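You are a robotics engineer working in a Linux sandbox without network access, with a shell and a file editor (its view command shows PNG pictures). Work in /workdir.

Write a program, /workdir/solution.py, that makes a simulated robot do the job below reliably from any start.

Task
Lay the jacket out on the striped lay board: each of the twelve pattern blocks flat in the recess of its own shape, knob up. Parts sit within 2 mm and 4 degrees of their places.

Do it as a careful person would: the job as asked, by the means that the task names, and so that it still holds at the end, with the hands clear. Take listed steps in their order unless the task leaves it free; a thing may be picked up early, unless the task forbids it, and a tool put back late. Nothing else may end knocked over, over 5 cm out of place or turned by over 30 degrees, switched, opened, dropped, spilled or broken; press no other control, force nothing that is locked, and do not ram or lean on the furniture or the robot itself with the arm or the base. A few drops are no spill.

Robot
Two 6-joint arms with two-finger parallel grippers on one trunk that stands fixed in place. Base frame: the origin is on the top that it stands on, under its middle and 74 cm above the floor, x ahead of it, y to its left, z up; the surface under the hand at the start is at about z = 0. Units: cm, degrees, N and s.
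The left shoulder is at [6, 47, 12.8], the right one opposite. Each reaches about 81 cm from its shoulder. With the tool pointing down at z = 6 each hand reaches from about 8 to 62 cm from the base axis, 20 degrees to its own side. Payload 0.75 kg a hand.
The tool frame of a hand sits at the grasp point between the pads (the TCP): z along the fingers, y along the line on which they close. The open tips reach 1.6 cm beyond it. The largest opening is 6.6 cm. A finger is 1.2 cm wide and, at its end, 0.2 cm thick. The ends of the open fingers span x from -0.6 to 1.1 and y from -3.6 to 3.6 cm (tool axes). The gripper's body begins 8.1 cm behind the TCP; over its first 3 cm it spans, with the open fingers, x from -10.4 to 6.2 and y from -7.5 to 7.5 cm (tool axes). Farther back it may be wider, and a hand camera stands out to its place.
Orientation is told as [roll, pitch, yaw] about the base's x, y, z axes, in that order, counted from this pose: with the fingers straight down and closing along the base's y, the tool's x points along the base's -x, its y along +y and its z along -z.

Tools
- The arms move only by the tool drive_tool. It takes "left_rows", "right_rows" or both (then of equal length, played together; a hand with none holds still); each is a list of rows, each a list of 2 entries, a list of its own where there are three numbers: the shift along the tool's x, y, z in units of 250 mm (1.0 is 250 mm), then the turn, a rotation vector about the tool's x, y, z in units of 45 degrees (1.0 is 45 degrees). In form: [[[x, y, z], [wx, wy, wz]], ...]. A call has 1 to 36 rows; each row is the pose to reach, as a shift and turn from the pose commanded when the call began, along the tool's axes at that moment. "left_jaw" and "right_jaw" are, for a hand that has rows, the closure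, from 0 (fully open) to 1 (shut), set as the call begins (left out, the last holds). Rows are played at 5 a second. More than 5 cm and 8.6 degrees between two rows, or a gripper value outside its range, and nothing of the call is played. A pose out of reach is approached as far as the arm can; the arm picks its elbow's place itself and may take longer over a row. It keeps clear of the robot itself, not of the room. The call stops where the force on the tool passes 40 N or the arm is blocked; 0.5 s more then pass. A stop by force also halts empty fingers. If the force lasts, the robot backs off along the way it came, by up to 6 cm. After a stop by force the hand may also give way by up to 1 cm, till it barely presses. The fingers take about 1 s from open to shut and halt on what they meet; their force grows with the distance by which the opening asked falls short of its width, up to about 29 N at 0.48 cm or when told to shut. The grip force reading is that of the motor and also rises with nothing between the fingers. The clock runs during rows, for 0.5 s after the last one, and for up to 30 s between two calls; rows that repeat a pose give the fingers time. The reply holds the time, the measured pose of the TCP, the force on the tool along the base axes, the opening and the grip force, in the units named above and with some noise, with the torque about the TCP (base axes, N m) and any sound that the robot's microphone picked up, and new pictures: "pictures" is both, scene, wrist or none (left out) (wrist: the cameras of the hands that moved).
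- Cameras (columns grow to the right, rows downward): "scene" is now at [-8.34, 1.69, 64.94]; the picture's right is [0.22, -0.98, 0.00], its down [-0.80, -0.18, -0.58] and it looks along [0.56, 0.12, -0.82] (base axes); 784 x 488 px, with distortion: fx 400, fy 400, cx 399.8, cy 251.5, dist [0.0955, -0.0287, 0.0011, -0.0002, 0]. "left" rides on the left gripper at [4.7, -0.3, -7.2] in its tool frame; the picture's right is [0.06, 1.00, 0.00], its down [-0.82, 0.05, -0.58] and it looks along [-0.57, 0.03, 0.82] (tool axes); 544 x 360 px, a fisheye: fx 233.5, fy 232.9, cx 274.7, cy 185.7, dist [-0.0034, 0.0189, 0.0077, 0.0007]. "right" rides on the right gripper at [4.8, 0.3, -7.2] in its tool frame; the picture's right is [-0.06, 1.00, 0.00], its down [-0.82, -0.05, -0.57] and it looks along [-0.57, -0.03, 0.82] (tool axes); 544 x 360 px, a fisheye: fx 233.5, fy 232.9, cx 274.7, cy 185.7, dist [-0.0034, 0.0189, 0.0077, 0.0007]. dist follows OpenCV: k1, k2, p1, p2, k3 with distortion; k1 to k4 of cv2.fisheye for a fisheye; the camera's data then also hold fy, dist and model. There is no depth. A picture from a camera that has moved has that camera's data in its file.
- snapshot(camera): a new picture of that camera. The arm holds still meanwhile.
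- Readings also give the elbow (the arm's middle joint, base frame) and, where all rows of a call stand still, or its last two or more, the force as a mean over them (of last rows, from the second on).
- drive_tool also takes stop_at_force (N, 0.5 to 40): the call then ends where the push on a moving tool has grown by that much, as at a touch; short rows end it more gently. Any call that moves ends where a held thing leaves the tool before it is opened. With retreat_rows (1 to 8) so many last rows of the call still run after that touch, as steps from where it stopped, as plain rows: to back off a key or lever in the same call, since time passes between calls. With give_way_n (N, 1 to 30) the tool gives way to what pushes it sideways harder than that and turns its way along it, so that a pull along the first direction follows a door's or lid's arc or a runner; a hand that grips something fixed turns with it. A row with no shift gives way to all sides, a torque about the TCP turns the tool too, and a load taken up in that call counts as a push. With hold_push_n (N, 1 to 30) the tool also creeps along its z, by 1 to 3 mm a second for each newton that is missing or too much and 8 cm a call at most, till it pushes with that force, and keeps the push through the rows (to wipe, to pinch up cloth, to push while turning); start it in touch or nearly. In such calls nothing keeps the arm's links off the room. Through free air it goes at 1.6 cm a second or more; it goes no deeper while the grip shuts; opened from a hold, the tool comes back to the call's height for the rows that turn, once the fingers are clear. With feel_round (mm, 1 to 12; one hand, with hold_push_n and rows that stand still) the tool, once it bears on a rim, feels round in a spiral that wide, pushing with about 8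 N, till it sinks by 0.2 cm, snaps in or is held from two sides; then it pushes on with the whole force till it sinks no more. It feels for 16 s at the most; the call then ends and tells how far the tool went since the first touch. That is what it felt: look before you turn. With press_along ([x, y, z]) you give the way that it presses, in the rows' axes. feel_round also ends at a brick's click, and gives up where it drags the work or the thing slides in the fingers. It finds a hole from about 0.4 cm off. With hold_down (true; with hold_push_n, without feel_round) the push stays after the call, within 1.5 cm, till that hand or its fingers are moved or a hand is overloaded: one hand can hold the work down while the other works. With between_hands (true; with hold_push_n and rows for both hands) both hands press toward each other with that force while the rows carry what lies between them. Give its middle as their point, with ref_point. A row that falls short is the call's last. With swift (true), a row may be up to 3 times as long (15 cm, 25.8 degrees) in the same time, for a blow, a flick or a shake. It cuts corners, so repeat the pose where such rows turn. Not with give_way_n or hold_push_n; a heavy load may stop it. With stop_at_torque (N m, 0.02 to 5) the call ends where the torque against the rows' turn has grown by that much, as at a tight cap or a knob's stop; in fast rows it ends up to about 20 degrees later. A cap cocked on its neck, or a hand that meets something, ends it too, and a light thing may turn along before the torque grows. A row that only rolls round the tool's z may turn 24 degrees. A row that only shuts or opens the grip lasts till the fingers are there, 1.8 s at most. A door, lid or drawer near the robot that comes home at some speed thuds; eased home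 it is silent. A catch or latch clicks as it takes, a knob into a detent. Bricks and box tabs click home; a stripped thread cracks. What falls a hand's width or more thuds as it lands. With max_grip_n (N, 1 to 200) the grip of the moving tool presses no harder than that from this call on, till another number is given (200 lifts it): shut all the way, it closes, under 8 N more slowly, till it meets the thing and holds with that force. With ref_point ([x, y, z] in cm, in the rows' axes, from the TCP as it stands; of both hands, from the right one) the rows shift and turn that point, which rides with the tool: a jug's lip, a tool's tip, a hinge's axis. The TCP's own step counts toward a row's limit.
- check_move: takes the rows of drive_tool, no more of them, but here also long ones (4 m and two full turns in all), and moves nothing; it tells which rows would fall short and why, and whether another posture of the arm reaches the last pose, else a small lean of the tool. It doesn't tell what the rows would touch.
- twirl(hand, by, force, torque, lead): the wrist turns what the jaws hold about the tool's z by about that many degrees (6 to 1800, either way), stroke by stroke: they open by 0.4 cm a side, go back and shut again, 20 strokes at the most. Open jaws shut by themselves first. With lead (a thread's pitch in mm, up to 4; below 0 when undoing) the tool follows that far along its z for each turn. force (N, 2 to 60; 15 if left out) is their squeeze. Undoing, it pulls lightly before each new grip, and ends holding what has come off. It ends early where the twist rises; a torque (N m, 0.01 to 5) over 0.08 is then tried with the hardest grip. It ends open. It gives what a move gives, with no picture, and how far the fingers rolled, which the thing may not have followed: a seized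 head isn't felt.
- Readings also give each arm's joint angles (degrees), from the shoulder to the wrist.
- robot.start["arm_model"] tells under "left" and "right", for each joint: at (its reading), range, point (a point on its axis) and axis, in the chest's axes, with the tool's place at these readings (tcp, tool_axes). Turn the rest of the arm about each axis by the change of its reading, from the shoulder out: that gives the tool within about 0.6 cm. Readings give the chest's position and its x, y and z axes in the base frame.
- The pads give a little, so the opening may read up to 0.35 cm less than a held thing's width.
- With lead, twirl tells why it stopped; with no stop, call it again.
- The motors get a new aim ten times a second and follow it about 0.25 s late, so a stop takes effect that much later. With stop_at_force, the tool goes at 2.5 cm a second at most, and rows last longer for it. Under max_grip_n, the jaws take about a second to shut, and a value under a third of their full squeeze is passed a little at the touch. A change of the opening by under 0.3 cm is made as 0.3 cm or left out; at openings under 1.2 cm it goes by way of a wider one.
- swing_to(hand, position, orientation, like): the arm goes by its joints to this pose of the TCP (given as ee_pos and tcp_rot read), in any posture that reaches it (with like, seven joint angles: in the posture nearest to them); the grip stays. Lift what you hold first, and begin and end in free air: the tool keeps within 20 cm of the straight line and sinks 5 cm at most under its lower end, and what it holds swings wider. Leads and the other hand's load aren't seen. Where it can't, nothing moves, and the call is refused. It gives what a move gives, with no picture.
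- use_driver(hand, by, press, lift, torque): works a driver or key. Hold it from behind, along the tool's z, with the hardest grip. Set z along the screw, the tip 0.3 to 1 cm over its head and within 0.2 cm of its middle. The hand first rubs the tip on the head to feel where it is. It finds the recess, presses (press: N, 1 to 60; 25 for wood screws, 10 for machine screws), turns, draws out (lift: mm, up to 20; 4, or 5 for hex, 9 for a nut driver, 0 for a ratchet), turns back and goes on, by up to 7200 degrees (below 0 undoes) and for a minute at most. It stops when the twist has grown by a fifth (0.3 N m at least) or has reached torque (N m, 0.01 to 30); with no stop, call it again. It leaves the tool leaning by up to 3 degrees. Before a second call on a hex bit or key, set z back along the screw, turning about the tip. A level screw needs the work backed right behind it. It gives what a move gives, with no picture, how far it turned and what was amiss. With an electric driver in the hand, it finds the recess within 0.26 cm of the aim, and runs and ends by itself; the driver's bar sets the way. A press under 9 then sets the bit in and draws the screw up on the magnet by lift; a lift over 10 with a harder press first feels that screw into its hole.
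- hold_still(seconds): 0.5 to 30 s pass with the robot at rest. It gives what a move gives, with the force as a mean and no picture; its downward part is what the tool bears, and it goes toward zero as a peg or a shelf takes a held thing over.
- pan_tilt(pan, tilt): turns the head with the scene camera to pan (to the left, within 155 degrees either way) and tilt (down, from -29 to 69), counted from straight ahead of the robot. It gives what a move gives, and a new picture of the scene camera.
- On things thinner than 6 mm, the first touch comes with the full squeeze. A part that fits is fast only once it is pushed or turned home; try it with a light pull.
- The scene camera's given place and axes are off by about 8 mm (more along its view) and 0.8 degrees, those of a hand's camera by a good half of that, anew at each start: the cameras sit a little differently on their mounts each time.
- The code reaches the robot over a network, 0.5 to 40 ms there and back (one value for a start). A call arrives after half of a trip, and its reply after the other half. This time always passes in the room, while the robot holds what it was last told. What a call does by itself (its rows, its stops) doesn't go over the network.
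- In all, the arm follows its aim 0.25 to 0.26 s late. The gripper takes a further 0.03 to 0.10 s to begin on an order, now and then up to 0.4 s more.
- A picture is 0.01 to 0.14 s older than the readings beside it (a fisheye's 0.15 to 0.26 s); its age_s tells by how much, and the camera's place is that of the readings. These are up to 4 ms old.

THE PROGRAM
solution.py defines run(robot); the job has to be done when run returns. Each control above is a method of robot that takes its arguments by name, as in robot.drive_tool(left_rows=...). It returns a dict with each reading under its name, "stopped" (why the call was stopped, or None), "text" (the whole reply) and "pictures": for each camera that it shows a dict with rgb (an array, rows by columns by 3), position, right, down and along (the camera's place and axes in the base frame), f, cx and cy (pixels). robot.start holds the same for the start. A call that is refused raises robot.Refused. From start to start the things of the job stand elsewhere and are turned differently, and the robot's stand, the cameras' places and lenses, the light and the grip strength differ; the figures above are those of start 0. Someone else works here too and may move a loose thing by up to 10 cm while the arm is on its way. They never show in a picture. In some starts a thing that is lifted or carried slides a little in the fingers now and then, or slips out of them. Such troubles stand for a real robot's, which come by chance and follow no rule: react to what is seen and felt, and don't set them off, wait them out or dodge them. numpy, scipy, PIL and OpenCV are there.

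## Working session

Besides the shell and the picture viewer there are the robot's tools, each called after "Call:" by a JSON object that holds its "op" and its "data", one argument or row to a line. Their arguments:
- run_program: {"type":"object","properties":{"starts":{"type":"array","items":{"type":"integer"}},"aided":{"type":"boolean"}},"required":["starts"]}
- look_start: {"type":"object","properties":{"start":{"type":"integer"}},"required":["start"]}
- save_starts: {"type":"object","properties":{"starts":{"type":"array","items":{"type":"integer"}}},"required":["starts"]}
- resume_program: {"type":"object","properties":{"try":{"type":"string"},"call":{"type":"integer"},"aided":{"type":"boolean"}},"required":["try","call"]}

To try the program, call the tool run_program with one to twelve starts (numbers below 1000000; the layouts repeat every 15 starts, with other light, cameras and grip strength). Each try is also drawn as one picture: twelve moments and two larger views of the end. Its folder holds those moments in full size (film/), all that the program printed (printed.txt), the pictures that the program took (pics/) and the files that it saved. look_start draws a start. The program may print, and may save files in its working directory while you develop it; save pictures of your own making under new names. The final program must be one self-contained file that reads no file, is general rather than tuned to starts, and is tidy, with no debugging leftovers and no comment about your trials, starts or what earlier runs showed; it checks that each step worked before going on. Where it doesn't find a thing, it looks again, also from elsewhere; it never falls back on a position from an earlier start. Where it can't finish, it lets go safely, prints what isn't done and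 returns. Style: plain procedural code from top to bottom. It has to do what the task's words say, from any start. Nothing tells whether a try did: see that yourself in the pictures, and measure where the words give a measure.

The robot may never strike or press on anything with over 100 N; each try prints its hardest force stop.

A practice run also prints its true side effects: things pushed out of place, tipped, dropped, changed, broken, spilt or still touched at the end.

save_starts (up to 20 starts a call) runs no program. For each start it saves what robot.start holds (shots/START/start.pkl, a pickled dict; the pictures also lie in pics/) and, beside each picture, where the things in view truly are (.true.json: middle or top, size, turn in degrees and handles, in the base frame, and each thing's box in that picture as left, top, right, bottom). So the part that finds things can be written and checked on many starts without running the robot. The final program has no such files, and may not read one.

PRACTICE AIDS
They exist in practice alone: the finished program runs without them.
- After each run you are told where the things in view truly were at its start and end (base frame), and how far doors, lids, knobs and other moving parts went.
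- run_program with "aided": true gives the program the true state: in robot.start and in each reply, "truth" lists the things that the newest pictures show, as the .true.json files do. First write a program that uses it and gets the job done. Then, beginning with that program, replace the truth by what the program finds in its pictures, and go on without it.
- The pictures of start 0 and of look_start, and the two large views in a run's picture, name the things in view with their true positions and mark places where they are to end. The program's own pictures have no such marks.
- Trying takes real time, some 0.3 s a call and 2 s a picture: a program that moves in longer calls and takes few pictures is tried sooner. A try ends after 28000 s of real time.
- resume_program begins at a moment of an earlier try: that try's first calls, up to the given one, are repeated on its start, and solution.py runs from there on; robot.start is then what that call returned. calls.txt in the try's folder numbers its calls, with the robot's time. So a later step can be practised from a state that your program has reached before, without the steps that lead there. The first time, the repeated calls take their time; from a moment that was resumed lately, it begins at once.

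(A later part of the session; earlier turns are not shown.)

View /workdir/v/m0.png

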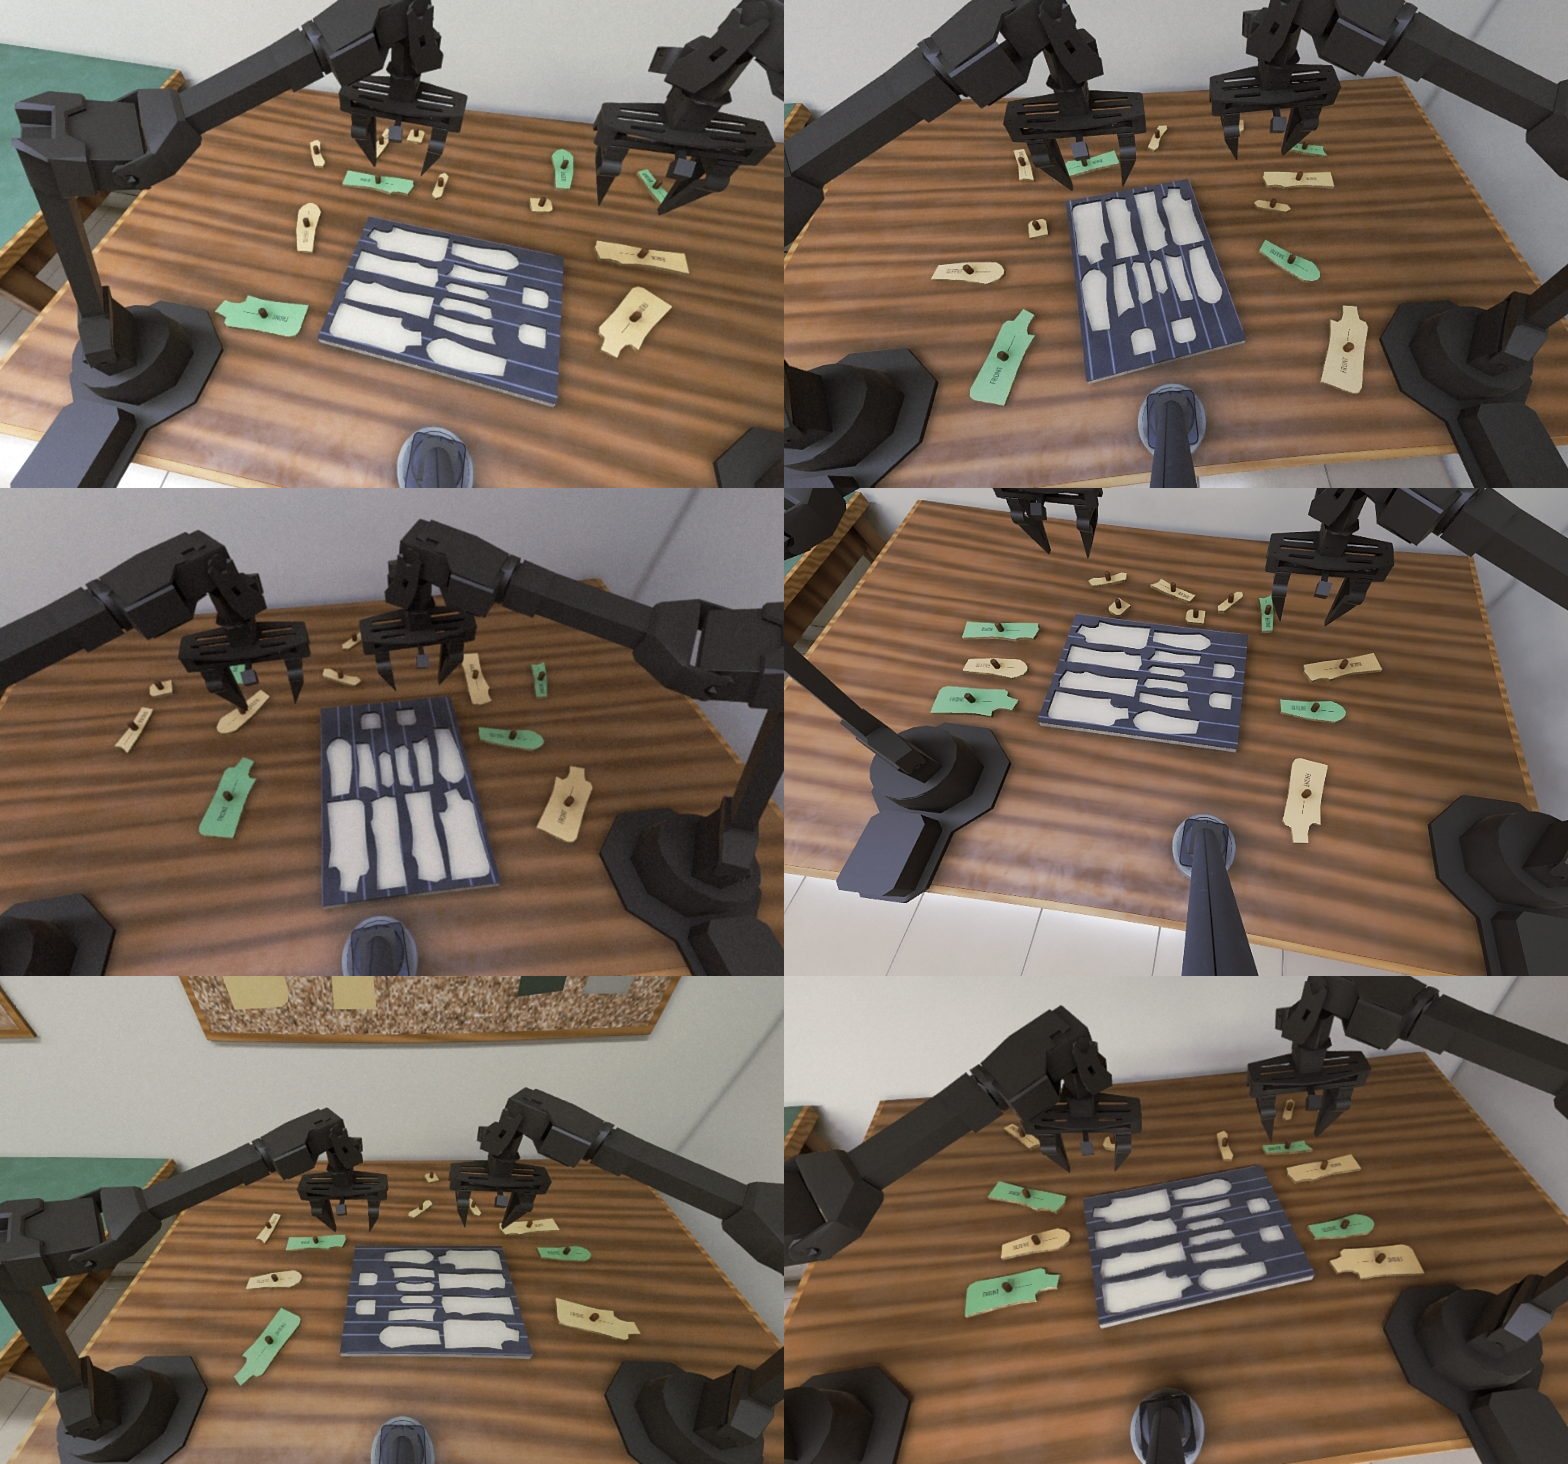

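View /workdir/v/m1.png

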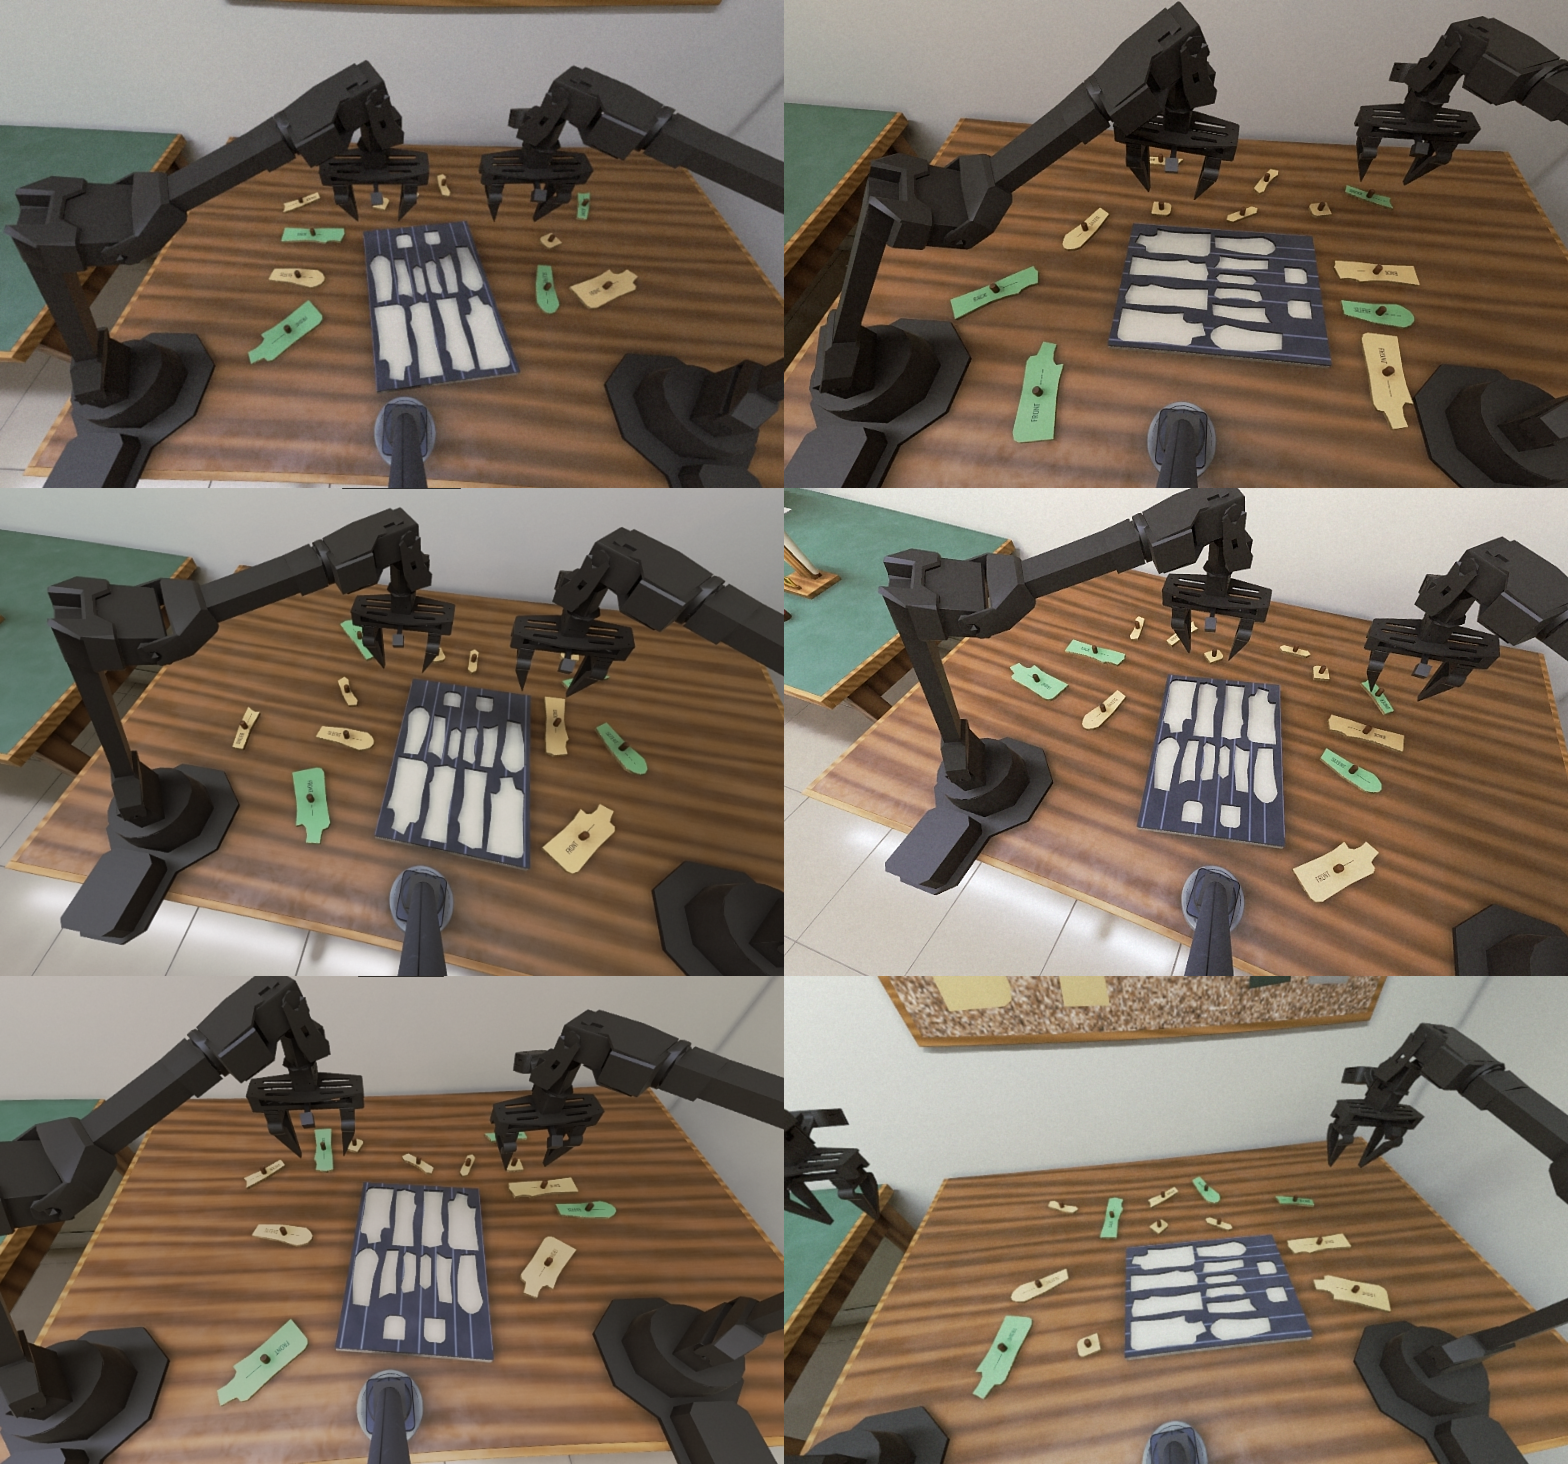

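View /workdir/v/m2.png

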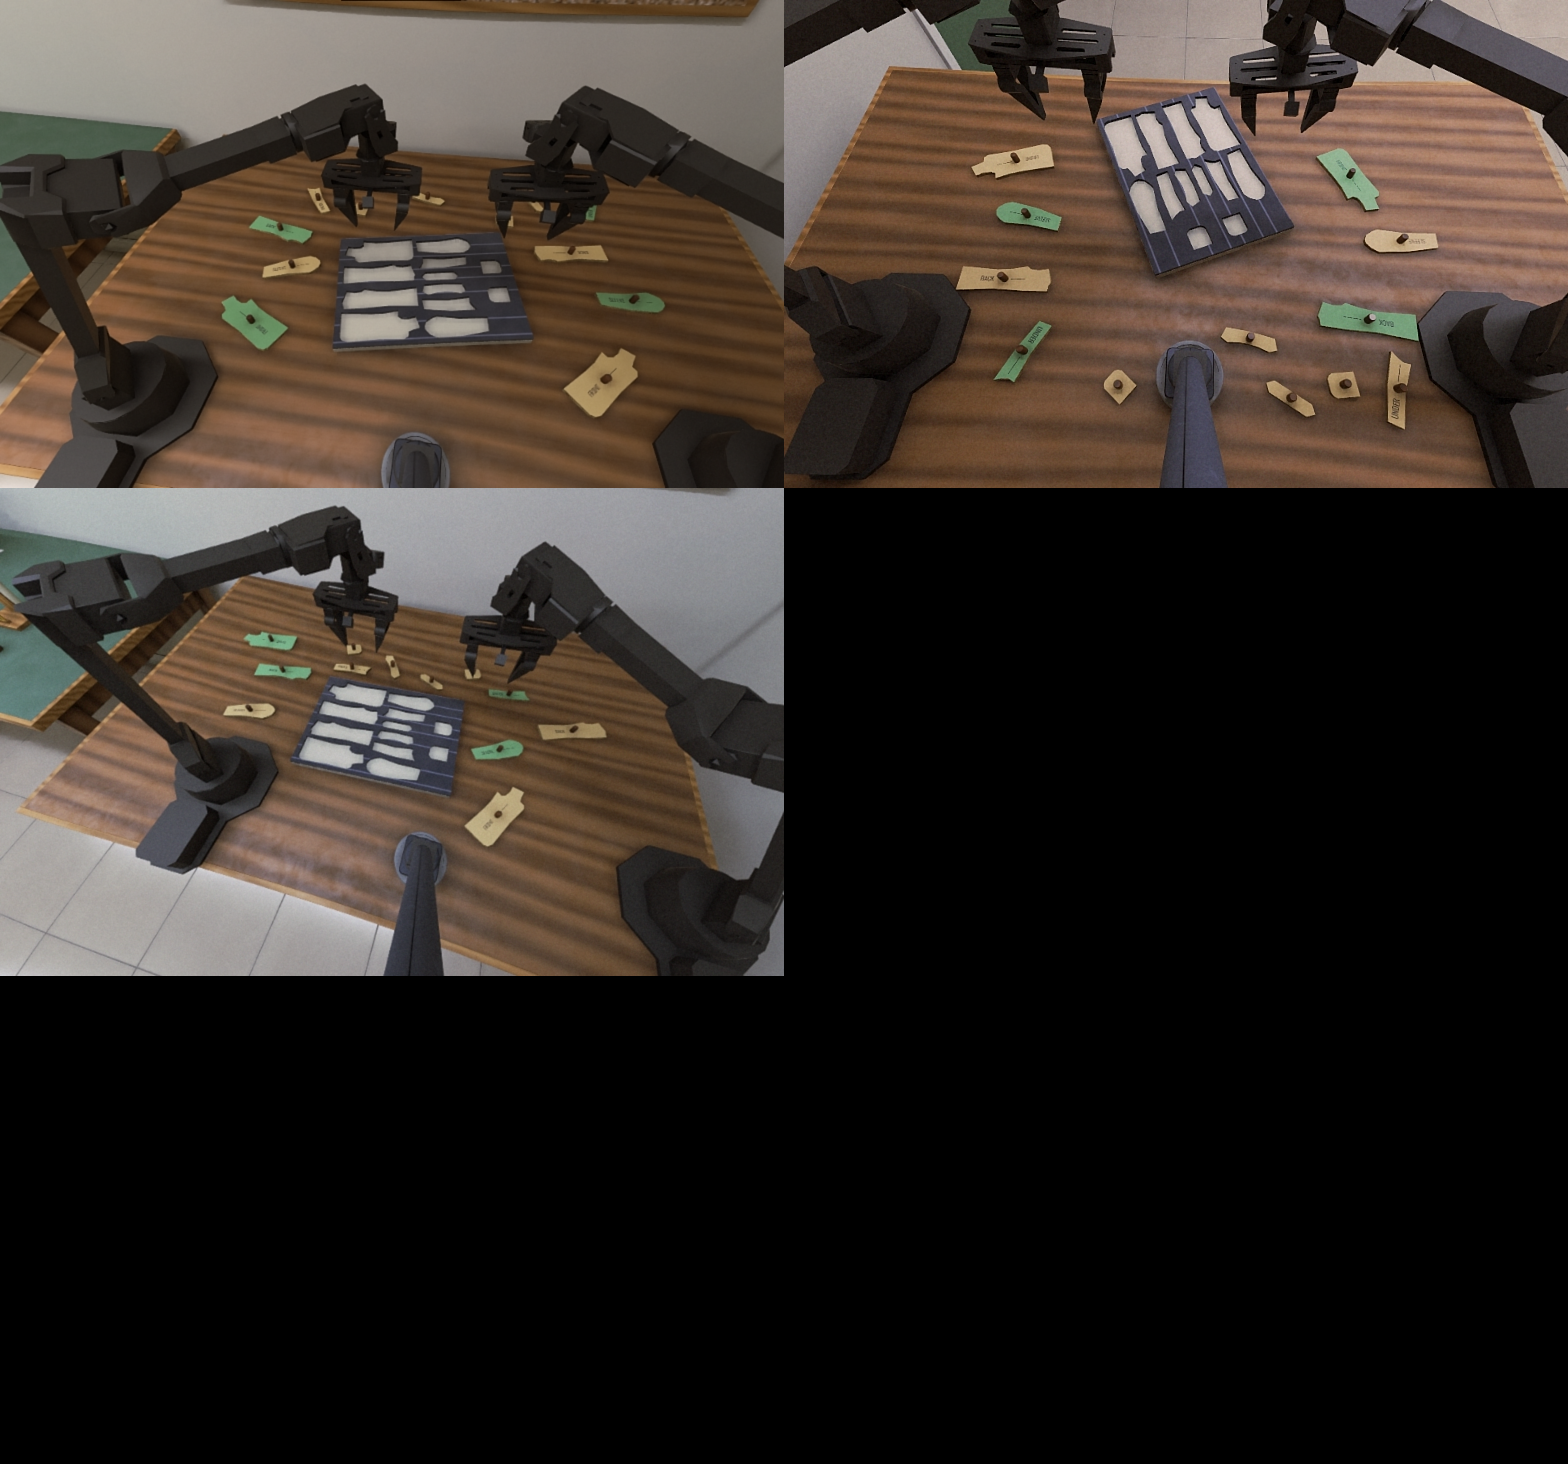

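Call:
{"op": "look_start", "data": {
  "start": 13
}}

```text
clock: 0.0
left_ee_pos: [30.5, 17.93, 25.68]
left_tcp_rot: [0.9, 0.8, -0.2]
left_ft_force: [0.3, 0.0, -0.2]
left_ft_torque: [-0.03, -0.02, 0.0]
left_grip_width: 6.6
left_grasp_force: 0.0
left_joint angles: [49.9, 5.2, 0.0, 78.1, 0.0, 97.9, 49.6]
left_elbow: [11.61, 40.41, 42.09]
right_ee_pos: [33.0, -12.1, 21.38]
right_tcp_rot: [-0.9, 0.8, 0.6]
right_ft_force: [0.5, -0.3, 0.0]
right_ft_torque: [0.03, -0.03, -0.05]
right_grip_width: 6.6
right_grasp_force: 0.0
right_joint angles: [52.2, 17.3, 0.0, 69.5, 0.1, 94.5, 51.7]
right_elbow: [14.91, -35.51, 39.73]
chest position: [0.0, 0.02, 12.79]
chest axes: [[1.0, 0.0004, 0.0], [-0.0004, 1.0, 0.0], [0.0, 0.0, 1.0]]
head pan, tilt: [2.1, 63.5]
pictures: runs/002_start13/pics/000_scene.png, runs/002_start13/pics/000_right.png, runs/002_start13/pics/000_left.png
```

View /workdir/runs/002_start13/pics/000_scene.png

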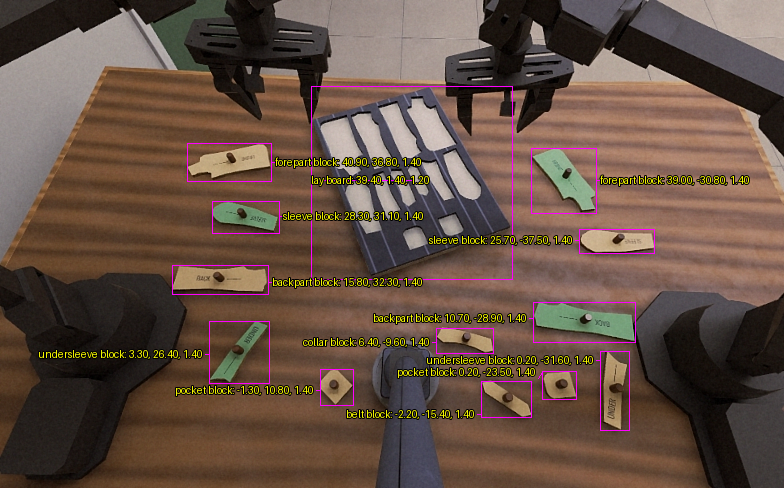

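```bash
cd /workdir; python3 -c "
import cv2,numpy as np
a=cv2.imread('shots/13/pics/000_left.png');b=cv2.imread('shots/2/pics/000_right.png')
cv2.imwrite('v/a.png',cv2.resize(np.vstack([a,b]),None,fx=2,fy=2,interpolation=cv2.INTER_CUBIC))
"; ls -R runs | head -30; cat shots/13/pics/000_left.true.json | head -c 600
```

```text
runs:
002_start13

runs/002_start13:
pics

runs/002_start13/pics:
000_left.json
000_left.png
000_right.json
000_right.png
000_scene.json
000_scene.png
{"time_s": 0.0, "things": [{"name": "lay board", "centre": [39.4, 1.4, 1.2], "size": [38.0, 27.0, 2.3], "yaw": -157.0, "tilt": 0, "foot_top_z": [0.0, 2.3], "box": [50, -30, 295, 247]}, {"name": "forepart block", "centre": [40.9, 36.8, 1.4], "size": [15.5, 6.2, 2.7], "yaw": 108.0, "tilt": 0, "foot_top_z": [0.0, 2.7], "box": [345, 125, 433, 177]}, {"name": "backpart block", "centre": [10.7, -28.9, 1.4], "size": [15.5, 4.6, 2.7], "yaw": 83.0, "tilt": 0, "foot_top_z": [0.0, 2.7], "box": [31, -13, 47, 11]}, {"name": "backpart block", "centre": [15.8, 32.3, 1.4], "size": [15.5, 4.6, 2.7], "yaw": -90
```

View /workdir/v/a.png

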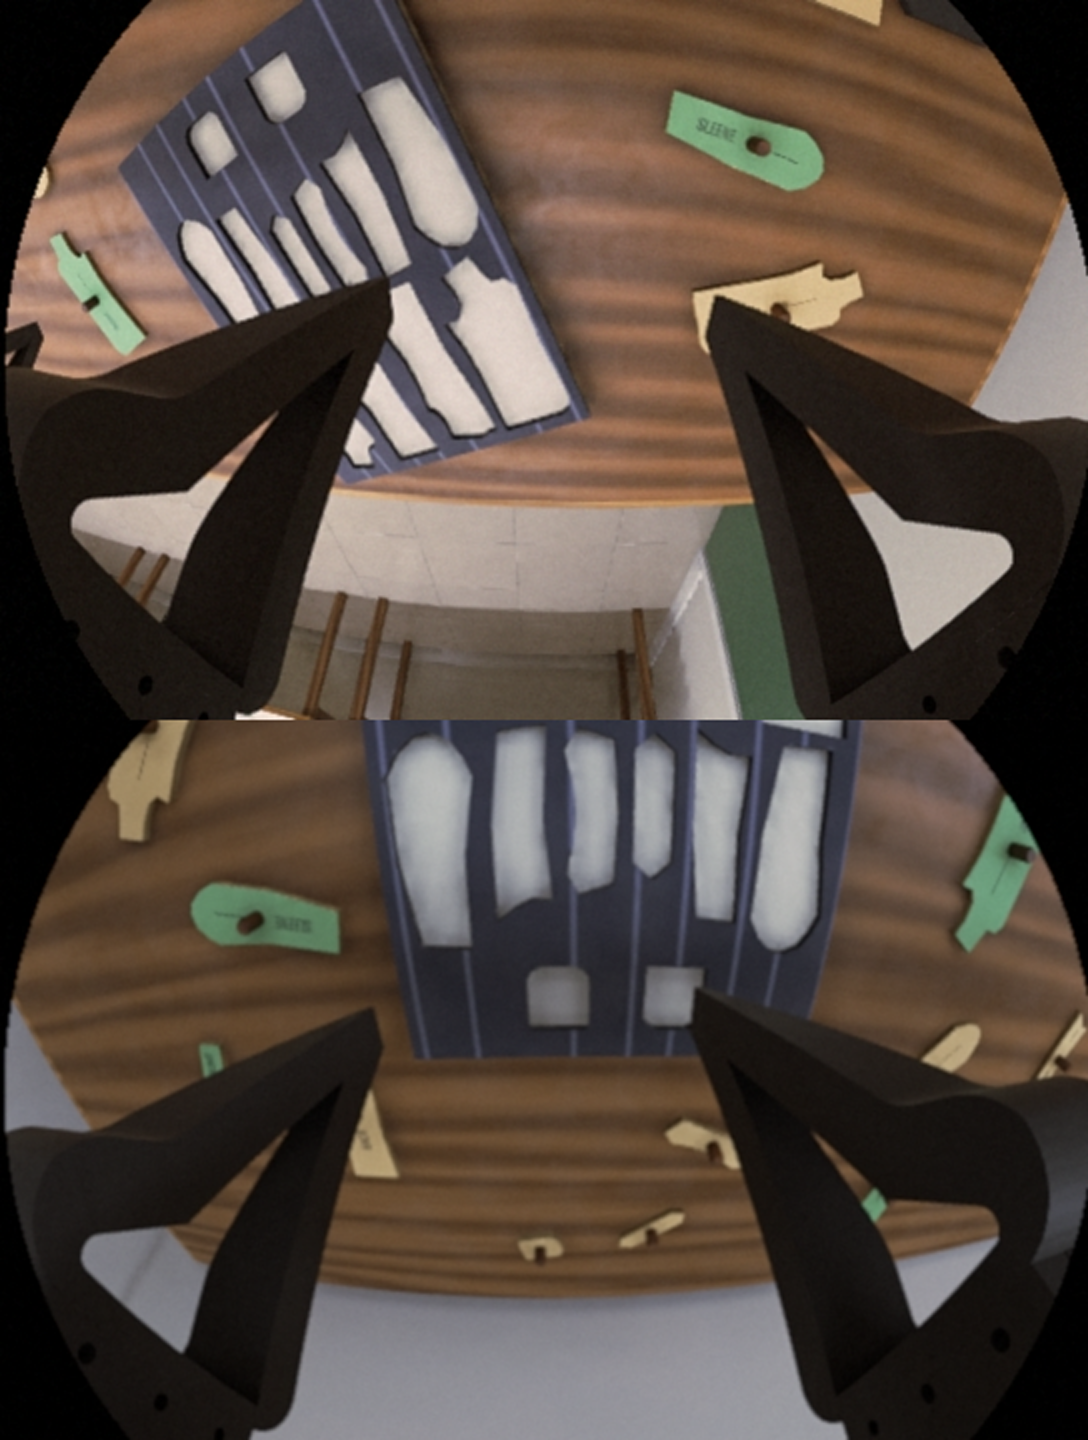

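```bash
mkdir -p /workdir/dev; cd /workdir; cat > dev/base.py <<'EOF'
import pickle, time
import numpy as np
from scipy.spatial.transform import Rotation as Rot
R0=np.diag([-1.,1,-1])
def rot_of(rpy): return Rot.from_euler('xyz',rpy,degrees=True).as_matrix()@R0
def rpy_of(R): return Rot.from_matrix(R@R0).as_euler('xyz',degrees=True)
CMD={}
LOG=[]
def rec(tag,r):
    d=dict(r); d['tag']=tag; d['cmd']={h:(p.copy(),R.copy()) for h,(p,R) in CMD.items()}
    LOG.append(d); return r
def save(): pickle.dump(LOG,open('log.pkl','wb'))
def swing(robot,h,p,rpy):
    r=robot.swing_to(hand=h,position=[float(x) for x in p],orientation=[float(x) for x in rpy])
    CMD[h]=(np.array(p,float),rot_of(rpy)); return rec('swing',r)
def go(robot,h,p,R,jaw=None,pic=False,step=3.,ang=8.,hold=1,tag='go',**kw):
    p0,Ra=CMD[h]; p=np.array(p,float)
    dp=Ra.T@(p-p0); dw=Rot.from_matrix(Ra.T@R).as_rotvec(degrees=True)
    n=int(max(1,np.ceil(np.linalg.norm(dp)/step),np.ceil(np.linalg.norm(dw)/ang)))
    rows=[[list(dp*k/n/25),list(dw*k/n/45)] for k in list(range(1,n+1))+[n]*hold]
    a={h+'_rows':rows}
    if jaw is not None: a[h+'_jaw']=jaw
    if pic: a['pictures']='wrist'
    r=robot.drive_tool(**a,**kw); CMD[h]=(p,R); return rec(tag,r)
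def show(h,r):
    p,R=CMD[h]
    print('t%.1f'%r['clock'],h,'cmd',np.round(p,2),np.round(rpy_of(R),1),'err',np.round(np.array(r[h+'_ee_pos'])-p,2),np.round(Rot.from_matrix(rot_of(r[h+'_tcp_rot'])@R.T).as_rotvec(degrees=True),1),'F',r[h+'_ft_force'],'w',r[h+'_grip_width'],r[h+'_grasp_force'],r['stopped'])
EOF
cat dev/base.py > solution.py; cat >> solution.py <<'EOF'
def run(robot):
    rec('start',robot.start)
    print(robot.start['truth'])
    print([m for m in dir(robot) if not m.startswith('_')])
    r=swing(robot,'right',[30,-45,25],[0,0,0]); print(r['text'])
    r=swing(robot,'left',[30,40,25],[0,0,0]); show('left',r)
    r=rec('scene',robot.snapshot(camera='scene')); print(r['text'])
    h='left'
    for (x,y,z,pitch,yaw) in [(30,12,20,0,0),(22,12,10,0,0),(30,12,10,0,0),(36,12,10,0,0),(30,0,10,0,0),(22,0,10,0,0),(22,-8,10,0,0),(30,-8,10,0,0),
        (28,2,22,30,0),(24,12,12,30,0),(32,12,12,30,0),(32,2,12,30,0),(24,2,12,30,0),(24,-8,12,30,0),(32,-8,12,30,0),
        (27,12,14,0,-90),(27,2,14,0,-90),(27,-6,14,0,-90),(27,12,12,0,-170),(27,0,12,0,-170),(27,8,14,0,-60),(27,8,14,0,30),(27,8,14,0,90)]:
        r=go(robot,h,[x,y,z],rot_of([0,pitch,yaw]),pic=True,hold=3,tag='board'); show(h,r)
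    print(r['text'])
    print(r['truth'])
    try:
        print(robot.check_move(left_rows=[[[0.1,0,0],[0,0,0]],[[3,0,0],[0,0,0]]]))
    except Exception as e: print(e)
    save()
EOF
```

```text
(no output)
```

Call:
{"op": "run_program", "data": {
  "starts": [0],
  "aided": true
}}

```text
start 0: the program ran to its end; ended at 54 s after 27 calls; force stops 0; side effects: none; picture: runs/003_start0/film.png
truly, at the start (base frame, cm): lay board middle [27.0, 2.1, 1.2], turned -93.0 degrees; forepart block middle [29.1, -28.5, 1.4], turned 146.0 degrees; backpart block middle [52.4, 21.1, 1.4], turned -90.0 degrees; backpart block middle [43.5, -31.5, 1.4], turned 90.0 degrees; forepart block middle [17.3, 33.5, 1.4], turned 91.0 degrees; sleeve block middle [37.5, 32.2, 1.4], turned 14.0 degrees; undersleeve block middle [62.5, -36.5, 1.4], turned -154.0 degrees; collar block middle [58.7, 37.5, 1.4], turned 27.0 degrees; belt block middle [54.5, 7.7, 1.4], turned 174.0 degrees; undersleeve block middle [65.1, 23.7, 1.4], turned 166.0 degrees; sleeve block middle [65.0, -18.0, 1.4], turned 1.0 degrees; pocket block middle [53.1, -13.8, 1.4], turned 100.0 degrees; pocket block middle [69.7, 16.0, 1.4], turned 176.0 degrees
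truly, at the end (base frame, cm): lay board middle [27.0, 2.1, 1.2], turned -93.0 degrees; forepart block middle [29.1, -28.5, 1.4], turned 146.0 degrees; backpart block middle [52.4, 21.1, 1.4], turned -90.0 degrees; backpart block middle [43.5, -31.5, 1.4], turned 90.0 degrees; forepart block middle [17.3, 33.5, 1.4], turned 91.0 degrees; sleeve block middle [37.5, 32.2, 1.4], turned 14.0 degrees; undersleeve block middle [62.5, -36.5, 1.4], turned -154.0 degrees; collar block middle [58.7, 37.5, 1.4], turned 27.0 degrees; belt block middle [54.5, 7.7, 1.4], turned 174.0 degrees; undersleeve block middle [65.1, 23.7, 1.4], turned 166.0 degrees; sleeve block middle [65.0, -18.0, 1.4], turned 1.0 degrees; pocket block middle [53.1, -13.8, 1.4], turned 100.0 degrees; pocket block middle [69.7, 16.0, 1.4], turned 176.0 degrees
oot_top_z': [0.0, 2.7]}, {'name': 'sleeve block', 'centre': [65.0, -18.0, 1.4], 'size': [12.6, 4.6, 2.7], 'yaw': 1.0, 'tilt': 0, 'foot_top_z': [0.0, 2.7]}, {'name': 'pocket block', 'centre': [53.1, -13.8, 1.4], 'size': [4.2, 3.6, 2.7], 'yaw': 100.0, 'tilt': 0, 'foot_top_z': [0.0, 2.7]}, {'name': 'pocket block', 'centre': [69.7, 16.0, 1.4], 'size': [4.2, 3.6, 2.7], 'yaw': 176.0, 'tilt': 0, 'foot_top_z': [0.0, 2.7]}]
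{'stopped': None, 'text': 'left hand would fall short: row 2 (row 2: the arm is stretched; short by 56.1 cm and 0.0 degrees; no clear posture reaches the last pose from here)', 'left hand would fall short': 'row 2 (row 2: the arm is stretched; short by 56.1 cm and 0.0 degrees; no clear posture reaches the last pose from here)', 'truth': [{'name': 'lay board', 'centre': [27.0, 2.1, 1.2], 'size': [38.0, 27.0, 2.3], 'yaw': -93.0, 'tilt': 0, 'foot_top_z': [0.0, 2.3]}, {'name': 'forepart block', 'centre': [29.1, -28.5, 1.4], 'size': [15.5, 6.2, 2.7], 'yaw': 146.0, 'tilt': 0, 'foot_top_z': [0.0, 2.7]}, {'name': 'backpart block', 'centre': [52.4, 21.1, 1.4], 'size': [15.5, 4.6, 2.7], 'yaw': -90.0, 'tilt': 0, 'foot_top_z': [0.0, 2.7]}, {'name': 'backpart block', 'centre': [43.5, -31.5, 1.4], 'size': [15.5, 4.6, 2.7], 'yaw': 90.0, 'tilt': 0, 'foot_top_z': [0.0, 2.7]}, {'name': 'forepart block', 'centre': [17.3, 33.5, 1.4], 'size': [15.5, 6.2, 2.7], 'yaw': 91.0, 'tilt': 0, 'foot_top_z': [0.0, 2.7]}, {'name': 'sleeve block', 'centre': [37.5, 32.2, 1.4], 'size': [12.6, 4.6, 2.7], 'yaw': 14.0, 'tilt': 0, 'foot_top_z': [0.0, 2.7]}, {'name': 'undersleeve block', 'centre': [62.5, -36.5, 1.4], 'size': [10.8, 3.0, 2.7], 'yaw': -154.0, 'tilt': 0, 'foot_top_z': [0.0, 2.7]}, {'name': 'collar block', 'centre': [58.7, 37.5, 1.4], 'size': [9.2, 2.6, 2.7], 'yaw': 27.0, 'tilt': 0, 'foot_top_z': [0.0, 2.7]}, {'name': 'belt block', 'centre': [54.5, 7.7, 1.4], 'size': [8.0, 2.0, 2.7], 'yaw': 174.0, 'tilt': 0, 'foot_top_z': [0.0, 2.7]}, {'name': 'undersleeve block', 'centre': [65.1, 23.7, 1.4], 'size': [10.8, 3.0, 2.7], 'yaw': 166.0, 'tilt': 0, 'foot_top_z': [0.0, 2.7]}, {'name': 'sleeve block', 'centre': [65.0, -18.0, 1.4], 'size': [12.6, 4.6, 2.7], 'yaw': 1.0, 'tilt': 0, 'foot_top_z': [0.0, 2.7]},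 {'name': 'pocket block', 'centre': [53.1, -13.8, 1.4], 'size': [4.2, 3.6, 2.7], 'yaw': 100.0, 'tilt': 0, 'foot_top_z': [0.0, 2.7]}, {'name': 'pocket block', 'centre': [69.7, 16.0, 1.4], 'size': [4.2, 3.6, 2.7], 'yaw': 176.0, 'tilt': 0, 'foot_top_z': [0.0, 2.7]}], 'pictures': {}}
```

```bash
cd /workdir; ls runs/003_start0 runs/003_start0/pics | head -20; cut -c1-330 runs/003_start0/printed.txt; cat > dev/mont.py <<'EOF'
import sys,cv2,numpy as np
def mont(ims,cols,out,scale=1):
    ims=[cv2.resize(i,None,fx=scale,fy=scale,interpolation=cv2.INTER_AREA if scale<1 else cv2.INTER_CUBIC) for i in ims]
    H=max(i.shape[0] for i in ims);W=max(i.shape[1] for i in ims)
    ims=[cv2.copyMakeBorder(i,0,H-i.shape[0],0,W-i.shape[1],cv2.BORDER_CONSTANT) for i in ims]
    while len(ims)%cols: ims.append(ims[0]*0)
    cv2.imwrite(out,np.vstack([np.hstack(ims[k:k+cols]) for k in range(0,len(ims),cols)]))
if __name__=='__main__':
    mont([cv2.imread(f) for f in sys.argv[4:]],int(sys.argv[2]),sys.argv[1],float(sys.argv[3]))
EOF
python3 dev/mont.py v/a.png 3 0.8 $(ls runs/003_start0/pics/*left.png | sed -n '2~2p')
```

```text
runs/003_start0:
calls.txt
film
film.png
log.pkl
pics
printed.txt
solution.py

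runs/003_start0/pics:
000_left.json
000_left.png
000_right.json
000_right.png
000_scene.json
000_scene.png
003_scene.json
003_scene.png
004_left.json
004_left.png
[{'name': 'lay board', 'centre': [27.0, 2.1, 1.2], 'size': [38.0, 27.0, 2.3], 'yaw': -93.0, 'tilt': 0, 'foot_top_z': [0.0, 2.3]}, {'name': 'forepart block', 'centre': [29.1, -28.5, 1.4], 'size': [15.5, 6.2, 2.7], 'yaw': 146.0, 'tilt': 0, 'foot_top_z': [0.0, 2.7]}, {'name': 'backpart block', 'centre': [52.4, 21.1, 1.4], 'size': [
['Refused', 'start']
clock: 1.6
left_ee_pos: [33.26, 11.9, 26.11]
left_tcp_rot: [1.2, 0.9, -0.3]
left_ft_force: [-3.0, 3.6, -2.0]
left_ft_torque: [-0.07, -0.05, 0.02]
left_grip_width: 6.59
left_grasp_force: 0.0
left_joint angles: [52.2, 19.9, 0.0, 56.4, 0.0, 105.2, 51.9]
left_elbow: [15.7, 34.49, 39.01]
right_ee_pos: [30.1, -44.87, 24.62]
right_tcp_rot: [0.0, 1.1, -0.1]
right_ft_force: [3.7, 1.2, 1.4]
right_ft_torque: [0.02, 0.03, -0.08]
right_grip_width: 6.59
right_grasp_force: 0.1
right_joint angles: [5.0, -21.3, 0.0, 108.1, 0.1, 94.4, 5.1]
right_elbow: [0.69, -47.51, 42.91]
chest position: [0.0, -0.0, 12.81]
chest axes: [[1.0, -0.0001, 0.0], [0.0001, 1.0, 0.0], [0.0, 0.0, 1.0]]
head pan, tilt: [12.4, 54.7]
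t3.4 left cmd [30. 40. 25.] [0. 0. 0.] err [ 0.08 -0.14 -0.43] [ 0.3  0.9 -0.1] F [4.6, -1.5, 2.4] w 6.59 0.0 None
taken
t6.5 left cmd [30. 12. 20.] [0. 0. 0.] err [-0.12  0.43 -0.87] [ 0.9  0.8 -0.1] F [-4.5, 6.4, -2.4] w 6.59 0.1 None
t8.7 left cmd [22. 12. 10.] [0. 0. 0.] err [ 0.04  0.25 -1.02] [ 1.4  0.8 -0. ] F [4.5, -5.3, 0.3] w 6.59 0.1 None
t10.4 left cmd [30. 12. 10.] [0. 0. 0.] err [-0.39  0.4  -0.82] [ 0.9  0.7 -0. ] F [-4.1, 4.9, -0.2] w 6.59 0.1 None
t12.0 left cmd [36. 12. 10.] [0. 0. 0.] err [-0.38  0.34 -0.84] [0.9 0.9 0.1] F [-5.0, 5.2, -0.7] w 6.59 0.0 None
t14.2 left cmd [30.  0. 10.] [0. 0. 0.] err [-0.09  0.5  -1.03] [ 1.2  0.7 -0.2] F [-4.6, 9.0, -1.7] w 6.59 0.0 None
t15.9 left cmd [22.  0. 10.] [0. 0. 0.] err [ 0.05  0.27 -1.79] [ 1.9  0.8 -0.2] F [3.8, -9.4, -0.7] w 6.59 0.1 None
t17.6 left cmd [22. -8. 10.] [0. 0. 0.] err [ 0.07  0.3  -1.09] [ 1.3  0.5 -0.1] F [-3.5, 14.1, -1.7] w 6.59 0.0 None
t18.6 left cmd [30. -8. 10.] [0. 0. 0.] err [-4.98  0.31 -1.16] [1.3 0.5 0.2] F [-1.9, 6.3, 0.4] w 6.59 0.0 None
t20.9 left cmd [28.  2. 22.] [ 0. 30.  0.] err [-4.85 -0.22 -1.74] [ 1.8  0.7 -0.4] F [7.2, -12.6, 3.5] w 6.59 0.0 None
t23.1 left cmd [24. 12. 12.] [ 0. 30.  0.] err [-5.17  0.11 -1.03] [ 1.6  0.9 -0.2] F [3.4, -7.4, -0.6] w 6.59 0.0 None
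t24.9 left cmd [32. 12. 12.] [ 0. 30.  0.] err [-5.32  0.38 -0.77] [1.1 0.7 0. ] F [-5.2, 5.3, -0.4] w 6.59 0.0 None
t26.8 left cmd [32.  2. 12.] [ 0. 30.  0.] err [-4.87  0.49 -0.96] [ 1.2  0.6 -0. ] F [-5.8, 9.1, -1.7] w 6.59 0.1 None
t28.6 left cmd [24.  2. 12.] [ 0. 30.  0.] err [-4.79  0.36 -1.68] [ 1.9  0.7 -0.2] F [4.4, -8.6, -1.3] w 6.59 0.1 None
t30.0 left cmd [24. -8. 12.] [ 0. 30.  0.] err [-4.75  1.62 -1.06] [1.4 0.3 0.2] F [-1.1, 4.3, 1.4] w 6.59 0.0 None
t30.8 left cmd [32. -8. 12.] [ 0. 30.  0.] err [-12.74   1.61  -1.08] [1.4 0.3 0.2] F [-0.1, 1.3, 1.0] w 6.59 0.0 None
t34.4 left cmd [27. 12. 14.] [  0.   0. -90.] err [-12.64   1.58  -0.97] [1.5 0.5 0.5] F [1.8, -4.7, 1.1] w 6.59 0.1 None
t36.3 left cmd [27.  2. 14.] [  0.   0. -90.] err [-12.57   2.    -0.93] [1.2 0.3 0.2] F [-0.2, 6.7, -1.0] w 6.59 0.1 None
t38.1 left cmd [27. -6. 14.] [  0.   0. -90.] err [-12.56   1.98  -1.09] [1.4 0.3 0.1] F [-2.5, 10.5, -2.0] w 6.59 0.0 None
t41.4 left cmd [27. 12. 12.] [   0.    0. -170.] err [-13.03   1.49  -0.96] [1.3 0.1 0. ] F [1.1, -4.9, -0.4] w 6.59 0.0 None
t43.6 left cmd [27.  0. 12.] [   0.    0. -170.] err [-12.56   2.    -1.07] [1.2 0.  0. ] F [-1.1, 7.2, -1.6] w 6.59 0.0 None
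t47.5 left cmd [27.  8. 14.] [  0.   0. -60.] err [-12.99   1.58  -1.09] [ 1.3  0.3 -0.5] F [0.4, -2.9, -0.4] w 6.59 0.1 None
t51.1 left cmd [27.  8. 14.] [ 0.  0. 30.] err [-12.94   1.62  -1.07] [ 1.4  0.2 -0.7] F [0.0, -3.2, -0.3] w 6.59 0.0 None
t53.8 left cmd [27.  8. 14.] [ 0.  0. 90.] err [-12.97   1.63  -1.05] [ 1.4  0.4 -0.4] F [1.8, -3.3, -1.5] w 6.59 0.1 None
clock: 53.8
left_ee_pos: [14.03, 9.63, 12.95]
left_tcp_rot: [0.4, -1.4, 89.6]
left_ft_force: [1.8, -3.3, -1.5]
left_mean force: [0.23, -2.89, -0.44]
left_ft_torque: [0.0, -0.08, -0.08]
left_grip_width: 6.59
left_grasp_force: 0.1
left_joint angles: [77.8, 7.9, 0.0, 99.1, 0.1, 74.3, 167.3]
left_elbow: [8.1, 37.2, 41.69]
right_ee_pos: [29.97, -44.99, 24.57]
right_tcp_rot: [0.0, 1.1, -0.2]
right_ft_force: [1.0, 1.7, 0.6]
right_mean force: [0.41, 0.12, 0.04]
right_ft_torque: [-0.04, 0.02, -0.03]
right_grip_width: 6.59
right_grasp_force: 0.1
right_joint angles: [4.8, -21.6, 0.0, 108.5, 0.1, 94.3, 4.9]
right_elbow: [0.49, -47.49, 42.91]
left joints allow a turn about the tool's z of: [340.0, 0.0]
chest position: [0.0, -0.0, 12.81]
chest axes: [[1.0, 0.0, 0.0], [0.0, 1.0, 0.0], [0.0, 0.0, 1.0]]
head pan, tilt: [12.4, 54.7]
[{'name': 'lay board', 'centre': [27.0, 2.1, 1.2], 'size': [38.0, 27.0, 2.3], 'yaw': -93.0, 'tilt': 0, 'foot_top_z': [0.0, 2.3]}, {'name': 'forepart block', 'centre': [29.1, -28.5, 1.4], 'size': [15.5, 6.2, 2.7], 'yaw': 146.0, 'tilt': 0, 'foot_top_z': [0.0, 2.7]}, {'name': 'backpart block', 'centre': [52.4, 21.1, 1.4], 'size': [
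{'stopped': None, 'text': 'left hand would fall short: row 2 (row 2: the arm is stretched; short by 56.1 cm and 0.0 degrees; no clear posture reaches the last pose from here)', 'left hand would fall short': 'row 2 (row 2: the arm is stretched; short by 56.1 cm and 0.0 degrees; no clear posture reaches the last pose from here)', 
```

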